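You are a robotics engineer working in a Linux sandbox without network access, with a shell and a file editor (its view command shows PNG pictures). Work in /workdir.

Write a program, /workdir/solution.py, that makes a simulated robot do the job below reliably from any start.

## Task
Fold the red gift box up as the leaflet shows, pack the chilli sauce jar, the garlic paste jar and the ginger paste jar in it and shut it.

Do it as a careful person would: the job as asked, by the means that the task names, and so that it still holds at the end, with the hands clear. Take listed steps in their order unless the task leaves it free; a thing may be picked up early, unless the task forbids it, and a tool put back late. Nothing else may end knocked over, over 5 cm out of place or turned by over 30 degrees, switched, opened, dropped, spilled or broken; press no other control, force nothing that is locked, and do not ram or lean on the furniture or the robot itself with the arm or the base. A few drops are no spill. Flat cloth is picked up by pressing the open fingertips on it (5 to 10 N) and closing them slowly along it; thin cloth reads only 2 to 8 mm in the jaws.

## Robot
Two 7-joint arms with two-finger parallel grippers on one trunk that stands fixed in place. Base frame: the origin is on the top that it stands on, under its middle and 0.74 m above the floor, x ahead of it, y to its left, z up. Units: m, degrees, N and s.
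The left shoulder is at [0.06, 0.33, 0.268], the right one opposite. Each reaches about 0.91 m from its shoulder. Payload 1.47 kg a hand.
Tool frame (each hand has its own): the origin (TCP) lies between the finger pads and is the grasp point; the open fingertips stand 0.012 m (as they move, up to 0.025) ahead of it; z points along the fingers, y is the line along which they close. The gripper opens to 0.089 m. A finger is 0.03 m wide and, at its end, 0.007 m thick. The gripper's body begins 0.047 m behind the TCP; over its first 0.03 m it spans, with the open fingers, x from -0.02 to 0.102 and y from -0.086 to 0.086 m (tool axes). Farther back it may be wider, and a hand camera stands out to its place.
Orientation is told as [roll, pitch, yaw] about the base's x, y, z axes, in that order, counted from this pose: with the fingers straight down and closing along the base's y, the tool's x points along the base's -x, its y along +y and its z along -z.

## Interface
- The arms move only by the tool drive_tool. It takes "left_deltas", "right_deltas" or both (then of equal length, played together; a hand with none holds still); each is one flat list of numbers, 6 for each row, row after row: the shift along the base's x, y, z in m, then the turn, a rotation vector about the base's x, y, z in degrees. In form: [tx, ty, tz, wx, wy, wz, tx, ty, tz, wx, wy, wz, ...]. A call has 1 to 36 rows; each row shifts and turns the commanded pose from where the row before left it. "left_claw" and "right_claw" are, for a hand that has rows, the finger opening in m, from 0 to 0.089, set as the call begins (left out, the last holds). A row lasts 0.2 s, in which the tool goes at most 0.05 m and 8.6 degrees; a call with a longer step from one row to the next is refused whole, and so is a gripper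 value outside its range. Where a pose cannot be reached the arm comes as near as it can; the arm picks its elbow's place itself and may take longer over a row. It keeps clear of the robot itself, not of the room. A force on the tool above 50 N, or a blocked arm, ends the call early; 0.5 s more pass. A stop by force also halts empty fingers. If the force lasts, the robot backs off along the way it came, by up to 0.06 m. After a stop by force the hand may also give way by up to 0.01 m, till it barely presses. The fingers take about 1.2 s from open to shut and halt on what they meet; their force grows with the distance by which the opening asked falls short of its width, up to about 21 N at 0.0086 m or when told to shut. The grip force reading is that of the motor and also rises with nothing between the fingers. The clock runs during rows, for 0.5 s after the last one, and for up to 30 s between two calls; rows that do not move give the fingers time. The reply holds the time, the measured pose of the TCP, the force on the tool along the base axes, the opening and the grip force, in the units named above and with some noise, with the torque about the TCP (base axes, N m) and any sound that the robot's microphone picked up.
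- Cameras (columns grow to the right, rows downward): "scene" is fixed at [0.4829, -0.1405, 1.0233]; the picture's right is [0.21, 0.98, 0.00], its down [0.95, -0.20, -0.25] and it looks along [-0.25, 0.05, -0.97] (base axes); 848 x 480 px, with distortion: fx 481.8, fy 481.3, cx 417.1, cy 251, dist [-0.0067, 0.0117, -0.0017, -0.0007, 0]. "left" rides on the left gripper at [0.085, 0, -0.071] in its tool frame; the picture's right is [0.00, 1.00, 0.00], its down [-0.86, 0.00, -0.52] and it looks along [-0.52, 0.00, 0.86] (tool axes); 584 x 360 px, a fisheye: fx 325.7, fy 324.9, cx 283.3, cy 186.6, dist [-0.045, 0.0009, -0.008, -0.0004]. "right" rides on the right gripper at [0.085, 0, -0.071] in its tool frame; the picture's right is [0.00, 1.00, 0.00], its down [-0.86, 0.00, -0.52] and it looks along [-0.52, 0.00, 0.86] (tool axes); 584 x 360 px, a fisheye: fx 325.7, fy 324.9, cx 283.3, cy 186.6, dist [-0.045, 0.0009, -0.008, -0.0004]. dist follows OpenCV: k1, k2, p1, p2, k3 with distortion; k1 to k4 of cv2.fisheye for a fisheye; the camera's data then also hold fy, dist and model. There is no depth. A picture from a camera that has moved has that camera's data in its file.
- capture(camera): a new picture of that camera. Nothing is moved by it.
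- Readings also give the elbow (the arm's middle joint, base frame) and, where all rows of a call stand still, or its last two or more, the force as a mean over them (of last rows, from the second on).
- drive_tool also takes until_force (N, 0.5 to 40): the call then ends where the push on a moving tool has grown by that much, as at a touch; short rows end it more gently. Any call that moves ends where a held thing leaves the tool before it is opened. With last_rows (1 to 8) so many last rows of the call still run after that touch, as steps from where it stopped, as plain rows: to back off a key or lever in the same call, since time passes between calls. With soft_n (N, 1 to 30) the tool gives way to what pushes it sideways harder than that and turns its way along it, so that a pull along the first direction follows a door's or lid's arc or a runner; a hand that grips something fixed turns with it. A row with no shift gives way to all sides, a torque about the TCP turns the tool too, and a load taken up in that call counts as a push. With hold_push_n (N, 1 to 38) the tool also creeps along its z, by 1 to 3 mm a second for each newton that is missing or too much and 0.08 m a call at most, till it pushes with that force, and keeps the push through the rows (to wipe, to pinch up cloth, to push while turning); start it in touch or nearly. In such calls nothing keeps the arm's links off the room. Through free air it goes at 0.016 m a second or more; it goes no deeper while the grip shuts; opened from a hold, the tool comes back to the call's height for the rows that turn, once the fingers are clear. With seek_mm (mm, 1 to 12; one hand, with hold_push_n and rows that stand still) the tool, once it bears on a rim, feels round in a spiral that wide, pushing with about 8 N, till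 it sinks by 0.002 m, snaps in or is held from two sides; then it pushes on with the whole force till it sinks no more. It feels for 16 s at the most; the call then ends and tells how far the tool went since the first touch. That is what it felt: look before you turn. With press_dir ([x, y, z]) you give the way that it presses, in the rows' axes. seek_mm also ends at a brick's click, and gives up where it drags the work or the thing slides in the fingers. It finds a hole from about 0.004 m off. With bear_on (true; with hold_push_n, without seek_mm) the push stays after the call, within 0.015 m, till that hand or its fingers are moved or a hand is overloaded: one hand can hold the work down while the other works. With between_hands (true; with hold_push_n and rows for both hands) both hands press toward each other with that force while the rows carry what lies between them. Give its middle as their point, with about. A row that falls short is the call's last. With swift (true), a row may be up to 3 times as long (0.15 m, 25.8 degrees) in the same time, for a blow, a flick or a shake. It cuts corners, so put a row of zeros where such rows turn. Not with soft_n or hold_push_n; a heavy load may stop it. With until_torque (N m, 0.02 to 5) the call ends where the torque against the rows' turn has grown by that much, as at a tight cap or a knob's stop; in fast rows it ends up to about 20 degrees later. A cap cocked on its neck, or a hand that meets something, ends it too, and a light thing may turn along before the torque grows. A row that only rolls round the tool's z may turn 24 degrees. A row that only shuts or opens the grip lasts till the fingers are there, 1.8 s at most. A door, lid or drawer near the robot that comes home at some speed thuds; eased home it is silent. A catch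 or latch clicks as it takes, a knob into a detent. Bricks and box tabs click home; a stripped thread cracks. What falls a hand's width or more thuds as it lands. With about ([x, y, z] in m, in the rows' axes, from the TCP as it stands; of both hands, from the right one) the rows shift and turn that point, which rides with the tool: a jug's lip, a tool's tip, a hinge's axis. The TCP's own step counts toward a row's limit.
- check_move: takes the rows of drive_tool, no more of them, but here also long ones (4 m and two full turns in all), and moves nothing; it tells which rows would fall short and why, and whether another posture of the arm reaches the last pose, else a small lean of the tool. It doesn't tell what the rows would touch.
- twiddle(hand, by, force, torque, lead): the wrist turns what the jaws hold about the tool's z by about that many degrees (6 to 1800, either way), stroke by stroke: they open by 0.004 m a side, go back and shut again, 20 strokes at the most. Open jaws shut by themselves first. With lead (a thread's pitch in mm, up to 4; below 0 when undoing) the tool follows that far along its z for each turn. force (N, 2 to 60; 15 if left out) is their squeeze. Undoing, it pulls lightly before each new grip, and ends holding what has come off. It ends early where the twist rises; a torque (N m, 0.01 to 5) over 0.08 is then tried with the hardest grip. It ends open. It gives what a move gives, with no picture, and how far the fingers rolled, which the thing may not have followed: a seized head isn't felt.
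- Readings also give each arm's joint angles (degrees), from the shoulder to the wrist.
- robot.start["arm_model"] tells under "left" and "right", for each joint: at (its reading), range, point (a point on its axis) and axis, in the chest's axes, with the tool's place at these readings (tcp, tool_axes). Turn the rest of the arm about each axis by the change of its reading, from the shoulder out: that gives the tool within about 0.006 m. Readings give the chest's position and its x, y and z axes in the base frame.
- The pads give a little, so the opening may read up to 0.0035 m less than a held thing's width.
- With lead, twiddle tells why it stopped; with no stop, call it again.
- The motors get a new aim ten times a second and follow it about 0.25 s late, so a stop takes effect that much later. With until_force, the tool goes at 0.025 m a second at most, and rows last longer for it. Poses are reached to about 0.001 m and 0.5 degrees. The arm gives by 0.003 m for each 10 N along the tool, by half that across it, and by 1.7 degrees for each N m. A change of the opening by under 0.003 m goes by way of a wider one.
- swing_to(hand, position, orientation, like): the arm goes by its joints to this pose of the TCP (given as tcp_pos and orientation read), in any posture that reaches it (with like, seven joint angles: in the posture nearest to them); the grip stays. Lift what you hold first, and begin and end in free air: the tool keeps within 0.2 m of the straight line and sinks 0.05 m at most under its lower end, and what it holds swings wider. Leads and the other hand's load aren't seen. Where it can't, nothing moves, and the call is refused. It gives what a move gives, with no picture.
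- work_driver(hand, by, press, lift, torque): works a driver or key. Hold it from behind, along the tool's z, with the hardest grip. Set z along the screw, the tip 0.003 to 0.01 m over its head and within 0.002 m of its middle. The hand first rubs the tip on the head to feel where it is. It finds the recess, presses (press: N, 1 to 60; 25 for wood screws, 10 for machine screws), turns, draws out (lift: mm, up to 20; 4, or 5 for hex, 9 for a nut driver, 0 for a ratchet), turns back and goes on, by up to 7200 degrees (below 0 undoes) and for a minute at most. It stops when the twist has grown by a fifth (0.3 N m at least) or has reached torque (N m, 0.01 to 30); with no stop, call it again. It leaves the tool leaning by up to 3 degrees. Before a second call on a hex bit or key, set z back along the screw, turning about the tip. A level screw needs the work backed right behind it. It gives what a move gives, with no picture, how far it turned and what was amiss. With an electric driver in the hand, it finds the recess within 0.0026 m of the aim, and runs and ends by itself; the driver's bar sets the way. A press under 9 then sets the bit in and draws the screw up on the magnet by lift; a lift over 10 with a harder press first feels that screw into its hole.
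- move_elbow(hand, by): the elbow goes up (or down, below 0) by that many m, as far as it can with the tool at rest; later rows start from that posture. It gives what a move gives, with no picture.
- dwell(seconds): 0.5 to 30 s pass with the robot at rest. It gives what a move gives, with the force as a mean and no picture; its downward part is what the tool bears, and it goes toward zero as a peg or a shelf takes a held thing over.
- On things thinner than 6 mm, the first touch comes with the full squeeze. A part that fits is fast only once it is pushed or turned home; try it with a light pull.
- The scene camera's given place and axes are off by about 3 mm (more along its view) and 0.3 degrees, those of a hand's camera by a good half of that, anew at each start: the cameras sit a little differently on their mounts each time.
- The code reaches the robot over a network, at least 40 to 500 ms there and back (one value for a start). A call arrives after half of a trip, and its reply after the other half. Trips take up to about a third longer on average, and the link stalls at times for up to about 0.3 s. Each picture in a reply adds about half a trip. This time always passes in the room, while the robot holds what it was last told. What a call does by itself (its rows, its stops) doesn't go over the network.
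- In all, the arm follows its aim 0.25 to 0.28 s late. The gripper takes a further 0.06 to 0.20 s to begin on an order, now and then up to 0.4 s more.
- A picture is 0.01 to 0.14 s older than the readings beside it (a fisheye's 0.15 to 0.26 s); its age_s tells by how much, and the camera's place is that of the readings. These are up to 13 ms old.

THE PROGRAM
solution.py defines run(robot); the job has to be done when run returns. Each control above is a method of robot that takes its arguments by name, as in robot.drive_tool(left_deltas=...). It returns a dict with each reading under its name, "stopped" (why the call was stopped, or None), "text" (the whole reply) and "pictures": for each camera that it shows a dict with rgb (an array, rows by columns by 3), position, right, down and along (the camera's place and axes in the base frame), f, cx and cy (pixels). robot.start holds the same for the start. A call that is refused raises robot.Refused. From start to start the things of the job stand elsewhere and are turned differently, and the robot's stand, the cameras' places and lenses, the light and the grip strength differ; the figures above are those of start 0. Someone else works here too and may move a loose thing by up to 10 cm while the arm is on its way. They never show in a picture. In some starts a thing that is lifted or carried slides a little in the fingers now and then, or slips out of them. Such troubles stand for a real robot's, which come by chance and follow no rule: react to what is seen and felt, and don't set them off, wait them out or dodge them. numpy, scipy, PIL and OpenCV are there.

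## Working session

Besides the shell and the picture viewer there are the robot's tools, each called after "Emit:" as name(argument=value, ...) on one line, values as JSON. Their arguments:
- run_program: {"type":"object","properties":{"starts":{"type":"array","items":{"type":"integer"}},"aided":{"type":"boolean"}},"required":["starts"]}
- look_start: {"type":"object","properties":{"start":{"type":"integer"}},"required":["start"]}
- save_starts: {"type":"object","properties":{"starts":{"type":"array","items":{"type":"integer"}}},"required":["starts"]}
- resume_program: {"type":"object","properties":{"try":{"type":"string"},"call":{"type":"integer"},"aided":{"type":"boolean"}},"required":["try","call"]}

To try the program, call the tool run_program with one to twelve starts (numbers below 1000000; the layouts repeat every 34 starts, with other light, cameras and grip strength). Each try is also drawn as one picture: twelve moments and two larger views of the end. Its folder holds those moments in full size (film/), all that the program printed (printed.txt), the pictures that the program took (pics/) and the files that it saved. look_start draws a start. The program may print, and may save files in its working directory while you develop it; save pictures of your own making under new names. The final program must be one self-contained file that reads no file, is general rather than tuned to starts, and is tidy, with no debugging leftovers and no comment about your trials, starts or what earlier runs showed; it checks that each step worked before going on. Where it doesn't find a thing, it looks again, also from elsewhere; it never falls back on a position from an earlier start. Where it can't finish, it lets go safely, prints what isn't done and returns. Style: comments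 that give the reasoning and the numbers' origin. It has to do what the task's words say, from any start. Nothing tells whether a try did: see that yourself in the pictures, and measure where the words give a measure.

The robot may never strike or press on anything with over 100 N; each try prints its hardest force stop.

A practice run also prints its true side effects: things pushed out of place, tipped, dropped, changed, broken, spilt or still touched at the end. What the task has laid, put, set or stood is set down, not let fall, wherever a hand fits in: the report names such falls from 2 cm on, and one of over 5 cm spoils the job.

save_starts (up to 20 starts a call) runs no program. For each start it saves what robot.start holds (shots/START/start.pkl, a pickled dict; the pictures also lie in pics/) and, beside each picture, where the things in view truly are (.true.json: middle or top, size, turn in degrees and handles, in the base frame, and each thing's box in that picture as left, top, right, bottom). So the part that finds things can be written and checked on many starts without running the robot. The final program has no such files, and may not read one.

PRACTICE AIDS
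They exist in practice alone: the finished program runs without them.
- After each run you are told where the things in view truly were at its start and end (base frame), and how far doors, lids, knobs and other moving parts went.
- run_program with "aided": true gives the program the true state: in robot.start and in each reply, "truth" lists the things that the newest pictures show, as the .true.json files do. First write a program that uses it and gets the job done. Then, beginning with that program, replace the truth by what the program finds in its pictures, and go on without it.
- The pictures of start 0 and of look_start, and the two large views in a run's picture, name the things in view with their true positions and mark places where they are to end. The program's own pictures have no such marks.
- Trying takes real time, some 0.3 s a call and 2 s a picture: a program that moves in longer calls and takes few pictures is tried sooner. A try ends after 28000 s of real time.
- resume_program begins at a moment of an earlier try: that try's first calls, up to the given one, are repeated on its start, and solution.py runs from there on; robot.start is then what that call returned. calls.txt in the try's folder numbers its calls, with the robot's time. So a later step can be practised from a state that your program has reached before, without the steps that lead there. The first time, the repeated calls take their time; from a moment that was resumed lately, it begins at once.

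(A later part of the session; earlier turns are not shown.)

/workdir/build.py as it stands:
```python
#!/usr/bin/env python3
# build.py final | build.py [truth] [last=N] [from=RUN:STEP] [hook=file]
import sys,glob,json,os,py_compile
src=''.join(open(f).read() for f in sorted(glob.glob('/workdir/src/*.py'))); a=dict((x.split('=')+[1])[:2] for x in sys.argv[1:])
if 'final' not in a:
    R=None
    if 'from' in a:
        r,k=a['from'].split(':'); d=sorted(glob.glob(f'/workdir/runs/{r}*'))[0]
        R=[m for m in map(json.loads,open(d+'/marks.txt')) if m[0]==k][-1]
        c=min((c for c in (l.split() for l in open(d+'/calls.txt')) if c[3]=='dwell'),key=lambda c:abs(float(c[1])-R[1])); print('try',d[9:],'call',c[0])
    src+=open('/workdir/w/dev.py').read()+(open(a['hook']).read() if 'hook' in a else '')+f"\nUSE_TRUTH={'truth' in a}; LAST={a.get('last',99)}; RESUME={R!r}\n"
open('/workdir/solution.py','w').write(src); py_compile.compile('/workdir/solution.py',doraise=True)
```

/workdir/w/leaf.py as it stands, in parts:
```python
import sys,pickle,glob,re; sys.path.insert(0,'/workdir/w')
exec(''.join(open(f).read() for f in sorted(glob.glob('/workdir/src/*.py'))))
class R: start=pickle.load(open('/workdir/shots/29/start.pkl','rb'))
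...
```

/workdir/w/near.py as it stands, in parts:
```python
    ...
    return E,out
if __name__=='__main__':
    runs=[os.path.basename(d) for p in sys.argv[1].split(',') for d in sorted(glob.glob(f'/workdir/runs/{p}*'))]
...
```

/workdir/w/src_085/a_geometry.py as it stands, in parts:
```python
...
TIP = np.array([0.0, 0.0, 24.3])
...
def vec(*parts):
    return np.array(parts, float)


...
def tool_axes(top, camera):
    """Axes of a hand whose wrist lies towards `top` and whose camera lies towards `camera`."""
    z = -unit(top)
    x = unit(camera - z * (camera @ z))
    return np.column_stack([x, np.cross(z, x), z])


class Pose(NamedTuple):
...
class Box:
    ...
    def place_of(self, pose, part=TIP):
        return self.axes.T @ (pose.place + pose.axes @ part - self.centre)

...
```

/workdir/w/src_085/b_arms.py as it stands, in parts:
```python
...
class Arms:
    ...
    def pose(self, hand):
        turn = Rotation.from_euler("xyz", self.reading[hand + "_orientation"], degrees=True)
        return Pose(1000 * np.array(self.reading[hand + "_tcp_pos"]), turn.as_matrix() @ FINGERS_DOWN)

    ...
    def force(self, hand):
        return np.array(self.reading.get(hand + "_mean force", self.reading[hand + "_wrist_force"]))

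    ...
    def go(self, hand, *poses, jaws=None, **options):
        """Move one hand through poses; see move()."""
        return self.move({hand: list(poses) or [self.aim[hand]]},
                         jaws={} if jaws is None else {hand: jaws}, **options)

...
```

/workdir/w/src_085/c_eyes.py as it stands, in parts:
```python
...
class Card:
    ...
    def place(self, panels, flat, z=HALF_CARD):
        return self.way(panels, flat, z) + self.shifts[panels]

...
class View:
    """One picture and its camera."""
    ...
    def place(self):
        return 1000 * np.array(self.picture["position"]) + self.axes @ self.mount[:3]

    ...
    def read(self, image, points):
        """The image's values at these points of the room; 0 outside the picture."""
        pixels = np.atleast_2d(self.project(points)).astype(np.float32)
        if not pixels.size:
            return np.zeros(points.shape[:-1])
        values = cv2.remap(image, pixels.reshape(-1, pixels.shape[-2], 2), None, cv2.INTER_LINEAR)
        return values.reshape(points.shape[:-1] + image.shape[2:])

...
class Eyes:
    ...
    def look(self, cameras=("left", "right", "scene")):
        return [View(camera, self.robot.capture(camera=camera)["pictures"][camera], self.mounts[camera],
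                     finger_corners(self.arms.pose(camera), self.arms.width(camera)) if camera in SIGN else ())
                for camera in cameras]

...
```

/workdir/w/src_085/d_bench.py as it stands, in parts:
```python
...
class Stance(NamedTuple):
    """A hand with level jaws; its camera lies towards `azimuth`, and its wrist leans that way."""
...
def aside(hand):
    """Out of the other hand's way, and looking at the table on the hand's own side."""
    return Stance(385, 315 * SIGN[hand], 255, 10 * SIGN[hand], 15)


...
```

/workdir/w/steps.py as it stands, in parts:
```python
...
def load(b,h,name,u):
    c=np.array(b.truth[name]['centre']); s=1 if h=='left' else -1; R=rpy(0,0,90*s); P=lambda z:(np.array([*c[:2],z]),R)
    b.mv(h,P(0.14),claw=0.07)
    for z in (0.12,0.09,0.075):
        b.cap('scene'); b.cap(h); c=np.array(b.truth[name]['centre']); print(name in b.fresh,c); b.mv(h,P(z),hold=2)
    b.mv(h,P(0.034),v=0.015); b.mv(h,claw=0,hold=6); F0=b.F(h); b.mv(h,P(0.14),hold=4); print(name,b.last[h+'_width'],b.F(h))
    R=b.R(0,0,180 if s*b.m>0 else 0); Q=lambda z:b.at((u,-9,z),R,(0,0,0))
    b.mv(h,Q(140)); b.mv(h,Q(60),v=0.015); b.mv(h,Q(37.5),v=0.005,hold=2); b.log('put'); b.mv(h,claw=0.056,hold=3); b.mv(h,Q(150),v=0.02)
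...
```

```bash
cd /workdir && ls runs/065_start35/pics | tr '\n' ' '; cat runs/065_start35/log.txt | head -20; python3 - <<'E'
import json,glob
for s in range(34):
    seen={}
    for f in glob.glob(f'shots/{s}/pics/*.true.json'):
        d=json.load(open(f))
        for t in (d if isinstance(d,list) else d.get('things',d)):
            if t['name'] in('gift box leaflet','red gift box'): seen[t['name']]=(t['centre'][:2],t['yaw'])
    print(s,seen.get('red gift box'),seen.get('gift box leaflet'))
E
```

```text
000_left.json 000_left.png 000_right.json 000_right.png 000_scene.json 000_scene.png 005_left.json 005_left.png 006_right.json 006_right.png 007_scene.json 007_scene.png 009_left.json 009_left.png 010_right.json 010_right.png 011_scene.json 011_scene.png 014_left.json 014_left.png 019_right.json 019_right.png 032_left.json 032_left.png 047_left.json 047_left.png 048_right.json 048_right.png 049_scene.json 049_scene.png [37s] survey: box 82,-163,-83  | est  ey0.48
jars [[183, 199], [361, -460], [23, -479]] wall 769
[72s] 0 clear the table: box 82,-163,-83 err 0.7 0.4 0.01  ey0.48
  jars [[272, 342], [361, -460], [23, -479]] []
0 ([0.251, -0.059], 88.0) None
1 ([0.081, -0.163], -83.0) ([0.525, -0.042], -85.0)
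2 ([0.247, -0.183], 73.0) None
3 ([0.228, -0.085], 73.0) None
4 ([0.264, -0.021], 99.0) None
5 ([0.212, 0.105], 91.0) None
6 ([0.284, -0.133], 108.0) None
7 ([0.271, 0.104], 108.0) None
8 ([0.21, 0.102], 105.0) None
9 ([0.174, -0.034], 51.0) None
10 ([0.259, -0.089], 118.0) None
11 ([0.241, -0.053], 81.0) None
12 ([0.219, -0.043], 60.0) None
13 ([0.186, -0.088], 99.0) None
14 ([0.233, 0.119], 97.0) None
15 ([0.185, 0.155], 113.0) None
16 ([0.242, -0.114], 70.0) None
17 ([0.271, -0.06], 130.0) None
18 ([0.242, 0.118], 95.0) None
19 ([0.191, 0.081], 96.0) None
20 ([0.163, -0.021], 115.0) None
21 ([0.246, 0.187], 110.0) None
22 ([0.283, 0.022], 78.0) None
23 ([0.165, -0.139], 57.0) None
24 ([0.239, -0.197], 125.0) None
25 ([0.26, -0.034], 93.0) None
26 ([0.184, 0.09], 82.0) None
27 ([0.227, -0.056], 119.0) None
28 ([0.257, -0.137], 82.0) None
29 ([0.272, -0.147], 118.0) None
30 ([0.228, -0.103], 102.0) None
31 ([0.216, 0.115], 84.0) None
32 ([0.186, -0.085], 75.0) None
33 ([0.259, 0.008], 102.0) None
```

```bash
cd /workdir && python3 -c "
import cv2,numpy as np
p='runs/065_start35/pics/'
I=[cv2.imread(p+n+'.png') for n in ('005_left','006_right','009_left','010_right')]
cv2.imwrite('w/v.png',np.vstack([np.hstack(I[:2]),np.hstack(I[2:])]))
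"; sed -n 106,190p src/c_eyes.py; sed -n 290,335p src/c_eyes.py
```

```text
        return panels[keep], points[keep], steps[keep]


class View:
    """One picture and its camera."""

    def __init__(self, camera, picture, mount, hidden_by=()):
        self.camera, self.picture, self.mount = camera, picture, mount
        self.colours = np.log(cv2.GaussianBlur(picture["rgb"].astype(np.float32), (0, 0), 0.6) + 6)
        self.redness = self.colours[..., 0] - self.colours[..., 1]
        blind = (picture["rgb"].max(axis=2) < 3).astype(np.uint8)  # beyond the lens's circle
        for corners in hidden_by:
            cv2.fillConvexPoly(blind, cv2.convexHull(self.project(corners).astype(np.int32)), 1)
        self.usable = 1 - cv2.dilate(blind, np.ones((7, 7), np.uint8)).astype(np.float32)

    @property
    def place(self):
        return 1000 * np.array(self.picture["position"]) + self.axes @ self.mount[:3]

    @property
    def axes(self):
        return np.column_stack([self.picture[k] for k in ("right", "down", "along")]) @ rotation(self.mount[3:])

    def project(self, points):
        picture, k = self.picture, self.picture["dist"]
        x, y, z = np.moveaxis((points - self.place) @ self.axes, -1, 0)
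        radius = np.hypot(x, y) + 1e-9
        angle = np.minimum(np.arctan2(radius, z), 1.35)
        if picture["model"] == "fisheye":
            a, b = (angle * np.polyval([*k[::-1], 1], angle ** 2) * c / radius for c in (x, y))
        else:
            x, y = (np.tan(np.minimum(angle, 1)) * c / radius for c in (x, y))
            r2 = x * x + y * y
            scale = np.polyval([k[4], k[1], k[0], 1], r2)
            a = x * scale + 2 * k[2] * x * y + k[3] * (r2 + 2 * x * x)
            b = y * scale + 2 * k[3] * x * y + k[2] * (r2 + 2 * y * y)
        return np.stack([picture["cx"] + picture["f"] * a, picture["cy"] + picture["fy"] * b], axis=-1)

    def read(self, image, points):
        """The image's values at these points of the room; 0 outside the picture."""
        pixels = np.atleast_2d(self.project(points)).astype(np.float32)
        if not pixels.size:
            return np.zeros(points.shape[:-1])
        values = cv2.remap(image, pixels.reshape(-1, pixels.shape[-2], 2), None, cv2.INTER_LINEAR)
        return values.reshape(points.shape[:-1] + image.shape[2:])

    def find_edges(self, points, steps, reach):
        """How many pixels off each point red ends, within `reach`, and how sharply: 0 to 1."""
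        offsets = np.arange(-reach - 2, reach + 2.1, 0.5)
        lines = points[:, None] + offsets[:, None] * steps[:, None]
        # Three lines side by side even out the dashes of the corrugation.
        along = np.cross(steps, unit(points - self.place))[:, None]
        profile = np.mean([self.read(self.redness, lines + k * along) for k in (-2, 0, 2)], axis=0)
        usable = self.read(self.usable, lines) > 0.99
        drop = (profile[:, 2:-6] - profile[:, 6:-2]) * (profile[:, :-8] > RED) * usable[:, :-8] * usable[:, 8:]
        offsets = offsets[4:-4]
        best = np.argmax(np.minimum(drop, 0.25) + drop / 4 - 0.12 * (offsets / reach) ** 2, axis=1)
        near = np.maximum(drop, 0) ** 2 * (abs(offsets - offsets[best, None]) < 1.6) + 1e-12
        return near @ offsets / near.sum(axis=1), np.clip((drop[np.arange(len(drop)), best] - 0.05) / 0.12, 0, 1)


def finger_corners(pose, width):
    """The corners of the fingers and their links, which hide the middle of the hand's own picture."""
    def block(*ranges):
        return pose.place + np.array(np.meshgrid(*ranges)).reshape(3, -1).T @ pose.axes.T

    links = np.interp(width, [0, 89], [50, 86])
    return [corners for s in (1, -1) for corners in (
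        block((-15, 15), (s * width / 2, s * (width / 2 + 12)), (-25, 24)),
        np.vstack([block((-15, 15), (s * width / 2, s * (width / 2 + 20)), (-15,)),
                   block((-15, 15), (0, s * links), (-50,))]))]


class Eyes:
    def __init__(self, robot, arms):
        self.robot, self.arms = robot, arms
        self.mounts = {camera: np.zeros(6) for camera in MOUNT_ERROR}  # shift and turn, in its own axes

    def look(self, cameras=("left", "right", "scene")):
        return [View(camera, self.robot.capture(camera=camera)["pictures"][camera], self.mounts[camera],
                     finger_corners(self.arms.pose(camera), self.arms.width(camera)) if camera in SIGN else ())
                for camera in cameras]

    # --- the box ---------------------------------------------------------------------------------

                boxes.append(Box(centre, yaw, box.folds))
        return boxes[:5]

    def locate(self, box, views, unsure=(), reach=130, turn=45):
        """Bring the box up to date: look where it was, and round about if it fits badly there.
        Returns whether it was found; a true fit finds 0.7 to 0.95 of the model's edges."""
        close_views = [view for view in views if view.camera in SIGN]
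        fits = []

        def fits_well(trial):
            count, share = self.refine(trial, close_views, unsure)
            if count > 40 and share > 0.55:
                fits.append((self.evidence(Card(trial.centre, trial.yaw, trial.folds), close_views), trial))
            return count > 60 and share > 0.8

        if not fits_well(Box(box.centre, box.yaw, box.folds)):
            any(map(fits_well, self.search(box, views, reach, turn)))
        if fits:
            _, best = max(fits, key=lambda fit: fit[0])
            box.centre, box.yaw, box.folds = best.centre, best.yaw, best.folds
        return bool(fits)

    def find_blank(self, views):
        """The flat blank, or None. Seen from several sides, it shows how each camera really sits
        on its mount; only with that do the edges fit in all pictures at once."""
        def share_found(box):
            for mount in self.mounts.values():
                mount[:] = 0
            self.fit(box, views, (14, 14, 9))
            self.fit(box, views, (8, 6, 4, 3, 3, 3), mounts=True)
            return self.fit(box, [view for view in views if view.camera in SIGN], (3,))[1]

        best = max(self.search(Box((250, 0), 90), views, ANYWHERE, 180), key=share_found)
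        return best if share_found(best) > 0.5 else None

    def has_moved(self, box, views):
        """Whether the pictures fit the box much better at a place over 7 mm from where it is thought to be."""
        there = Box(box.centre, box.yaw, box.folds)
        if not self.locate(there, views):
            return False
        views = [view for view in views if view.camera in SIGN]
        gain = (self.evidence(Card(there.centre, there.yaw, there.folds), views)
                - self.evidence(Card(box.centre, box.yaw, there.folds), views))
        return gain > 15 and length(there.centre - box.centre) + 2 * abs(there.yaw - box.yaw) > 7

    @staticmethod
```

View /workdir/w/v.png

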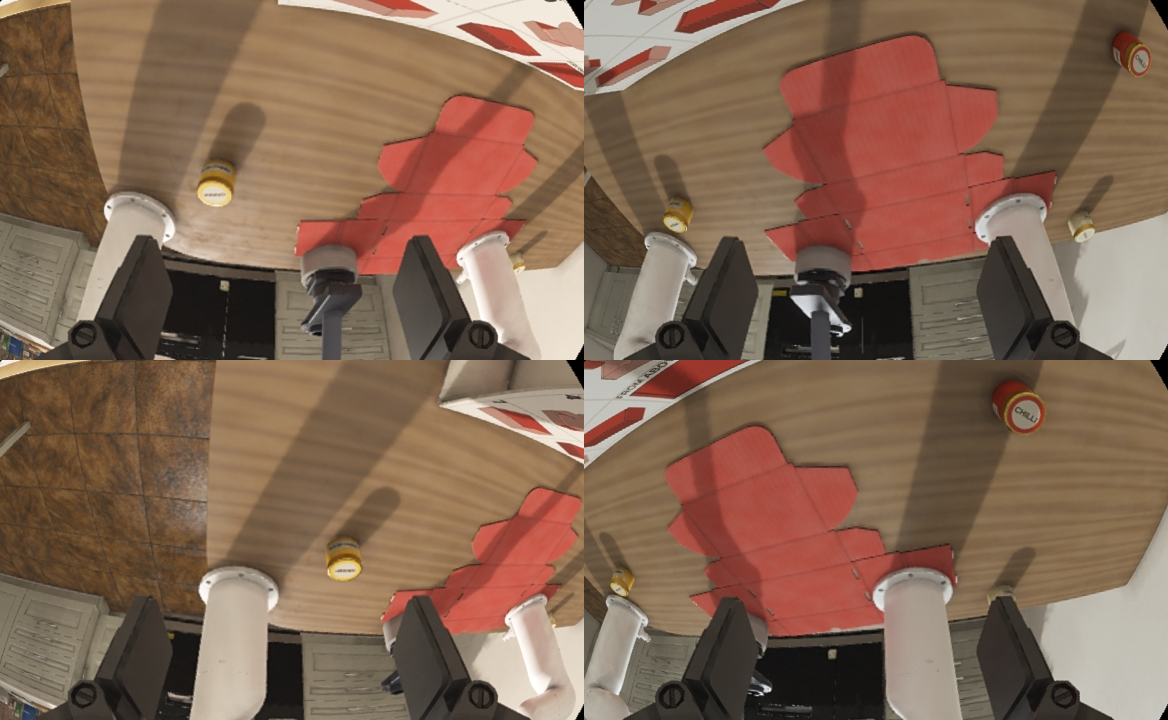

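```bash
cd /workdir && cut -c1-30 runs/065_start35/marks.txt; cat > w/h_leaf.py <<'E'

def HOOK(job,spy):
    a=job.arms
    ax=tool_axes(vec(-0.1,0.5,1),vec(1,0,0)*-1+vec(0,-1,0))
    def P(x,y,z): return Pose(vec(x,y,z)-ax@TIP,ax)
    a.go('left',aside('left').pose,jaws=0)
    a.go('left',Stance(350,260,200,-60,0).pose,P(400,230,120),P(440,200,50),hold=2)
    print('ran',a.go('left',P(440,135,50),step=5,touch=5),a.force('left'),job.box.place_of(a.pose('left')),a.pose('left').place+ax@TIP)
    job.eyes.look()
    print({k:(v['centre'],v['yaw']) for k,v in spy.fresh.items() if 'leaf' in k})
    a.go('left',P(440,200,50),P(400,230,120))
    raise SystemExit
E
./build.py from=065_start35:1 hook=w/h_leaf.py
```

```text
["0", 40.9, "eJzNWHtYE1cWJ4REV
["1", 75.2, "eJzNWH1YVFUaZ/gYo
try runs/065_start35 call 39
```

Emit:
resume_program(try="runs/065_start35", call=39, aided=true)

```text
start 35: the program ran to its end; ended at 89 s after 7 calls; force stops 0; side effects: none; picture: runs/086_start35/film.png
truly, at the start (base frame, m): red gift box middle [0.081, -0.163, 0.002], turned -83.0 degrees; chilli sauce jar middle [0.363, -0.459, 0.02], turned -120.0 degrees; red gift box inside top [0.085, -0.163, 0.003], turned -83.0 degrees; garlic paste jar middle [0.022, -0.48, 0.02], turned 33.0 degrees; ginger paste jar middle [0.184, 0.2, 0.02], turned 104.0 degrees; gift box leaflet middle [0.525, -0.042, 0.133], turned -85.0 degrees; red gift box tuck flap middle [0.339, -0.13, 0.002], turned to -0.0 degrees (shut 90.0, open 0.0); red gift box lid middle [0.256, -0.141, 0.002], turned to -0.0 degrees (shut 90.0, open 0.0); red gift box left lid wing middle [0.242, -0.031, 0.002], turned to 0.0 degrees (shut 90.0, open 0.0); red gift box right lid wing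 middle [0.27, -0.251, 0.002], turned to 0.0 degrees (shut 90.0, open 0.0); red gift box back wall middle [0.17, -0.152, 0.002], turned to -0.0 degrees (shut 90.0, open 0.0); red gift box left back ear middle [0.153, -0.033, 0.002], turned to 0.0 degrees (shut 90.0, open 0.0); red gift box right back ear middle [0.183, -0.271, 0.002], turned to 0.0 degrees (shut 90.0, open 0.0); red gift box right inner wall middle [0.107, -0.364, 0.002], turned to 0.0 degrees (shut 90.0, open 0.0); red gift box right wall top middle [0.102, -0.329, 0.002], turned to 0.0 degrees (shut 90.0, open 0.0)
truly, at the end (base frame, m): red gift box middle [0.081, -0.163, 0.002], turned -83.0 degrees; chilli sauce jar middle [0.363, -0.459, 0.02], turned -120.0 degrees; red gift box inside top [0.085, -0.163, 0.003], turned -83.0 degrees; garlic paste jar middle [0.022, -0.48, 0.02], turned 33.0 degrees; ginger paste jar middle [0.272, 0.343, 0.02], turned 148.0 degrees; gift box leaflet middle [0.527, -0.051, 0.133], turned -85.0 degrees; red gift box tuck flap middle [0.339, -0.13, 0.002], turned to -0.0 degrees (shut 90.0, open 0.0); red gift box lid middle [0.256, -0.141, 0.002], turned to -0.0 degrees (shut 90.0, open 0.0); red gift box right lid wing middle [0.27, -0.251, 0.002], turned to 0.0 degrees (shut 90.0, open 0.0); red gift box left lid wing middle [0.242, -0.031, 0.002], turned to 0.0 degrees (shut 90.0, open 0.0); red gift box back wall middle [0.17, -0.152, 0.002], turned to -0.0 degrees (shut 90.0, open 0.0); red gift box right back ear middle [0.183, -0.271, 0.002], turned to 0.0 degrees (shut 90.0, open 0.0); red gift box left back ear middle [0.153, -0.033, 0.002], turned to 0.0 degrees (shut 90.0, open 0.0); red gift box right outer wall middle [0.098, -0.293, 0.002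], turned to -0.0 degrees (shut 90.0, open 0.0); red gift box right wall top middle [0.102, -0.329, 0.002], turned to 0.0 degrees (shut 90.0, open 0.0); red gift box left inner wall middle [0.056, 0.037, 0.002], turned to 0.0 degrees (shut 90.0, open 0.0)
truly, parts that move: red gift box tuck flap turns from 90 (shut) to 0 (open) degrees: -0 at the start, -0 to -0 on the way, -0 at the end; red gift box lid turns from 90 (shut) to 0 (open) degrees: -0 at the start, -0 to -0 on the way, -0 at the end; red gift box left lid wing turns from 90 (shut) to 0 (open) degrees: 0 at the start, 0 to 0 on the way, 0 at the end; red gift box right lid wing turns from 90 (shut) to 0 (open) degrees: 0 at the start, 0 to 0 on the way, 0 at the end; red gift box back wall turns from 90 (shut) to 0 (open) degrees: -0 at the start, -0 to -0 on the way, -0 at the end; red gift box left back ear turns from 90 (shut) to 0 (open) degrees: 0 at the start, 0 to 0 on the way, 0 at the end; red gift box right back ear turns from 90 (shut) to 0 (open) degrees: 0 at the start, 0 to 0 on the way, 0 at the end; red gift box right inner wall turns from 90 (shut) to 0 (open) degrees: 0 at the start, 0 to 0 on the way, 0 at the end
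ran False [-0.4  0.5 -0.6] [-277.54608163  395.68267565   49.63632375] [439.26481606 162.2759197   49.65183941]
{'gift box leaflet': ([0.527, -0.051, 0.133], -85.0)}
```

```bash
cd /workdir; ls runs/086_start35/pics; python3 -c "
import cv2,numpy as np,glob
f=sorted(glob.glob('runs/086_start35/pics/*left.png'))[-1]
a=cv2.imread(f); b=cv2.imread('runs/065_start35/pics/009_left.png'); c=cv2.imread('runs/065_start35/pics/000_left.png'); d=cv2.imread('runs/065_start35/pics/000_right.png')
b=cv2.resize(b[0:120,389:584],(584,360),interpolation=cv2.INTER_CUBIC)
cv2.imwrite('w/v.png',np.vstack([np.hstack([a,b]),np.hstack([c,d])]))
"
```

```text
058_left.json
058_left.png
059_right.json
059_right.png
060_scene.json
060_scene.png
```

View /workdir/w/v.png

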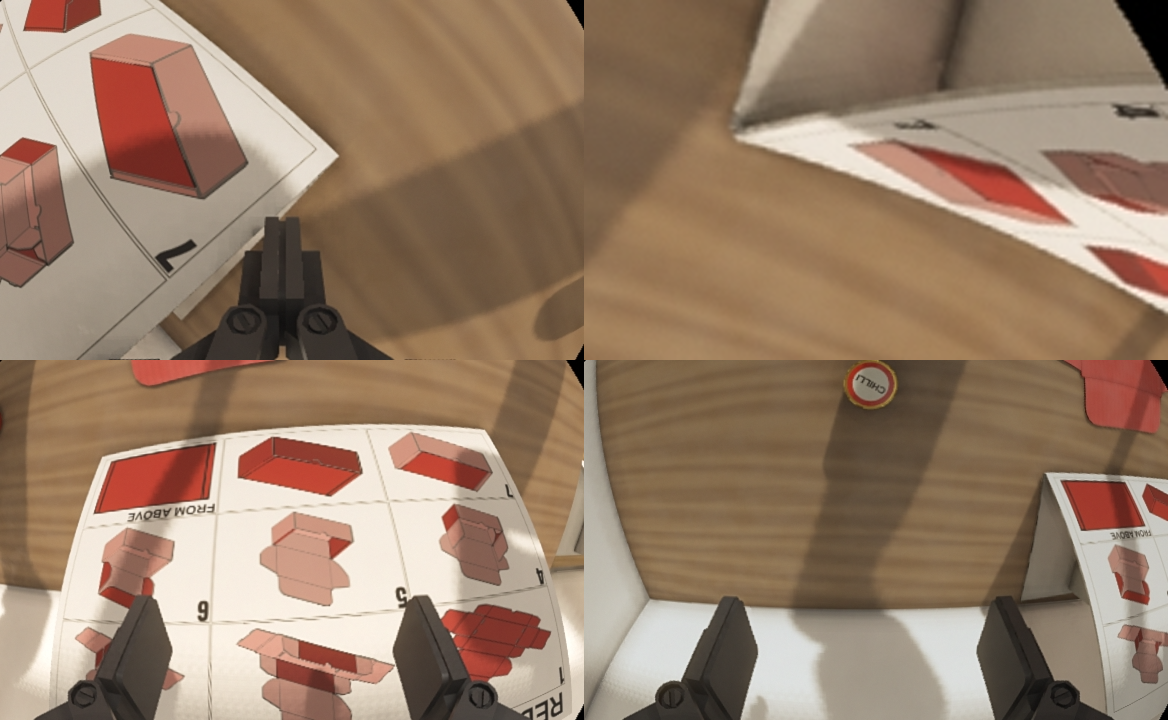

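```bash
cd /workdir && cat > w/top.py <<'E'
import sys,pickle,glob,json; sys.path.insert(0,'/workdir/w')
exec(''.join(open(f).read() for f in sorted(glob.glob('/workdir/src/*.py'))))
def view(p):
    d=json.load(open(p+'.json')); d['rgb']=cv2.imread(p+'.png')[...,::-1].copy(); d.setdefault('f',d.get('fx')); return View(p.split('_')[-1],d,np.zeros(6))
if __name__=='__main__':
    x,y=np.mgrid[760:300:-2,400:-900:-2]; out=[]
    for p in sys.argv[1:]:
        v=view(p); im=v.read(v.picture['rgb'][...,::-1].copy(),np.stack([x,y,0*x],-1).astype(float)).copy()
        for X in range(400,760,100): cv2.line(im,(0,(760-X)//2),(12,(760-X)//2),(255,0,0)); cv2.putText(im,str(X),(14,(760-X)//2+4),0,.35,(255,0,0))
        for Y in range(-800,400,100): cv2.line(im,((400-Y)//2,218),((400-Y)//2,230),(255,0,0)); cv2.putText(im,str(Y),((400-Y)//2-10,214),0,.35,(255,0,0))
        out.append(im); print(p,v.place.round())
    cv2.imwrite('w/v.png',np.vstack([np.hstack(out[i:i+2]) for i in range(0,len(out),2)]))
E
python3 w/top.py runs/065_start35/pics/{000_left,000_right,005_left,006_right,009_left,010_right,014_left,019_right}
```

```text
runs/065_start35/pics/000_left [373. -62. 313.]
runs/065_start35/pics/000_right [ 352. -462.  321.]
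runs/065_start35/pics/005_left [483. 167. 300.]
runs/065_start35/pics/006_right [ 485. -168.  301.]
runs/065_start35/pics/009_left [483. 333. 299.]
runs/065_start35/pics/010_right [ 484. -332.  300.]
runs/065_start35/pics/014_left [254. -37. 379.]
runs/065_start35/pics/019_right [251.  35. 379.]
```

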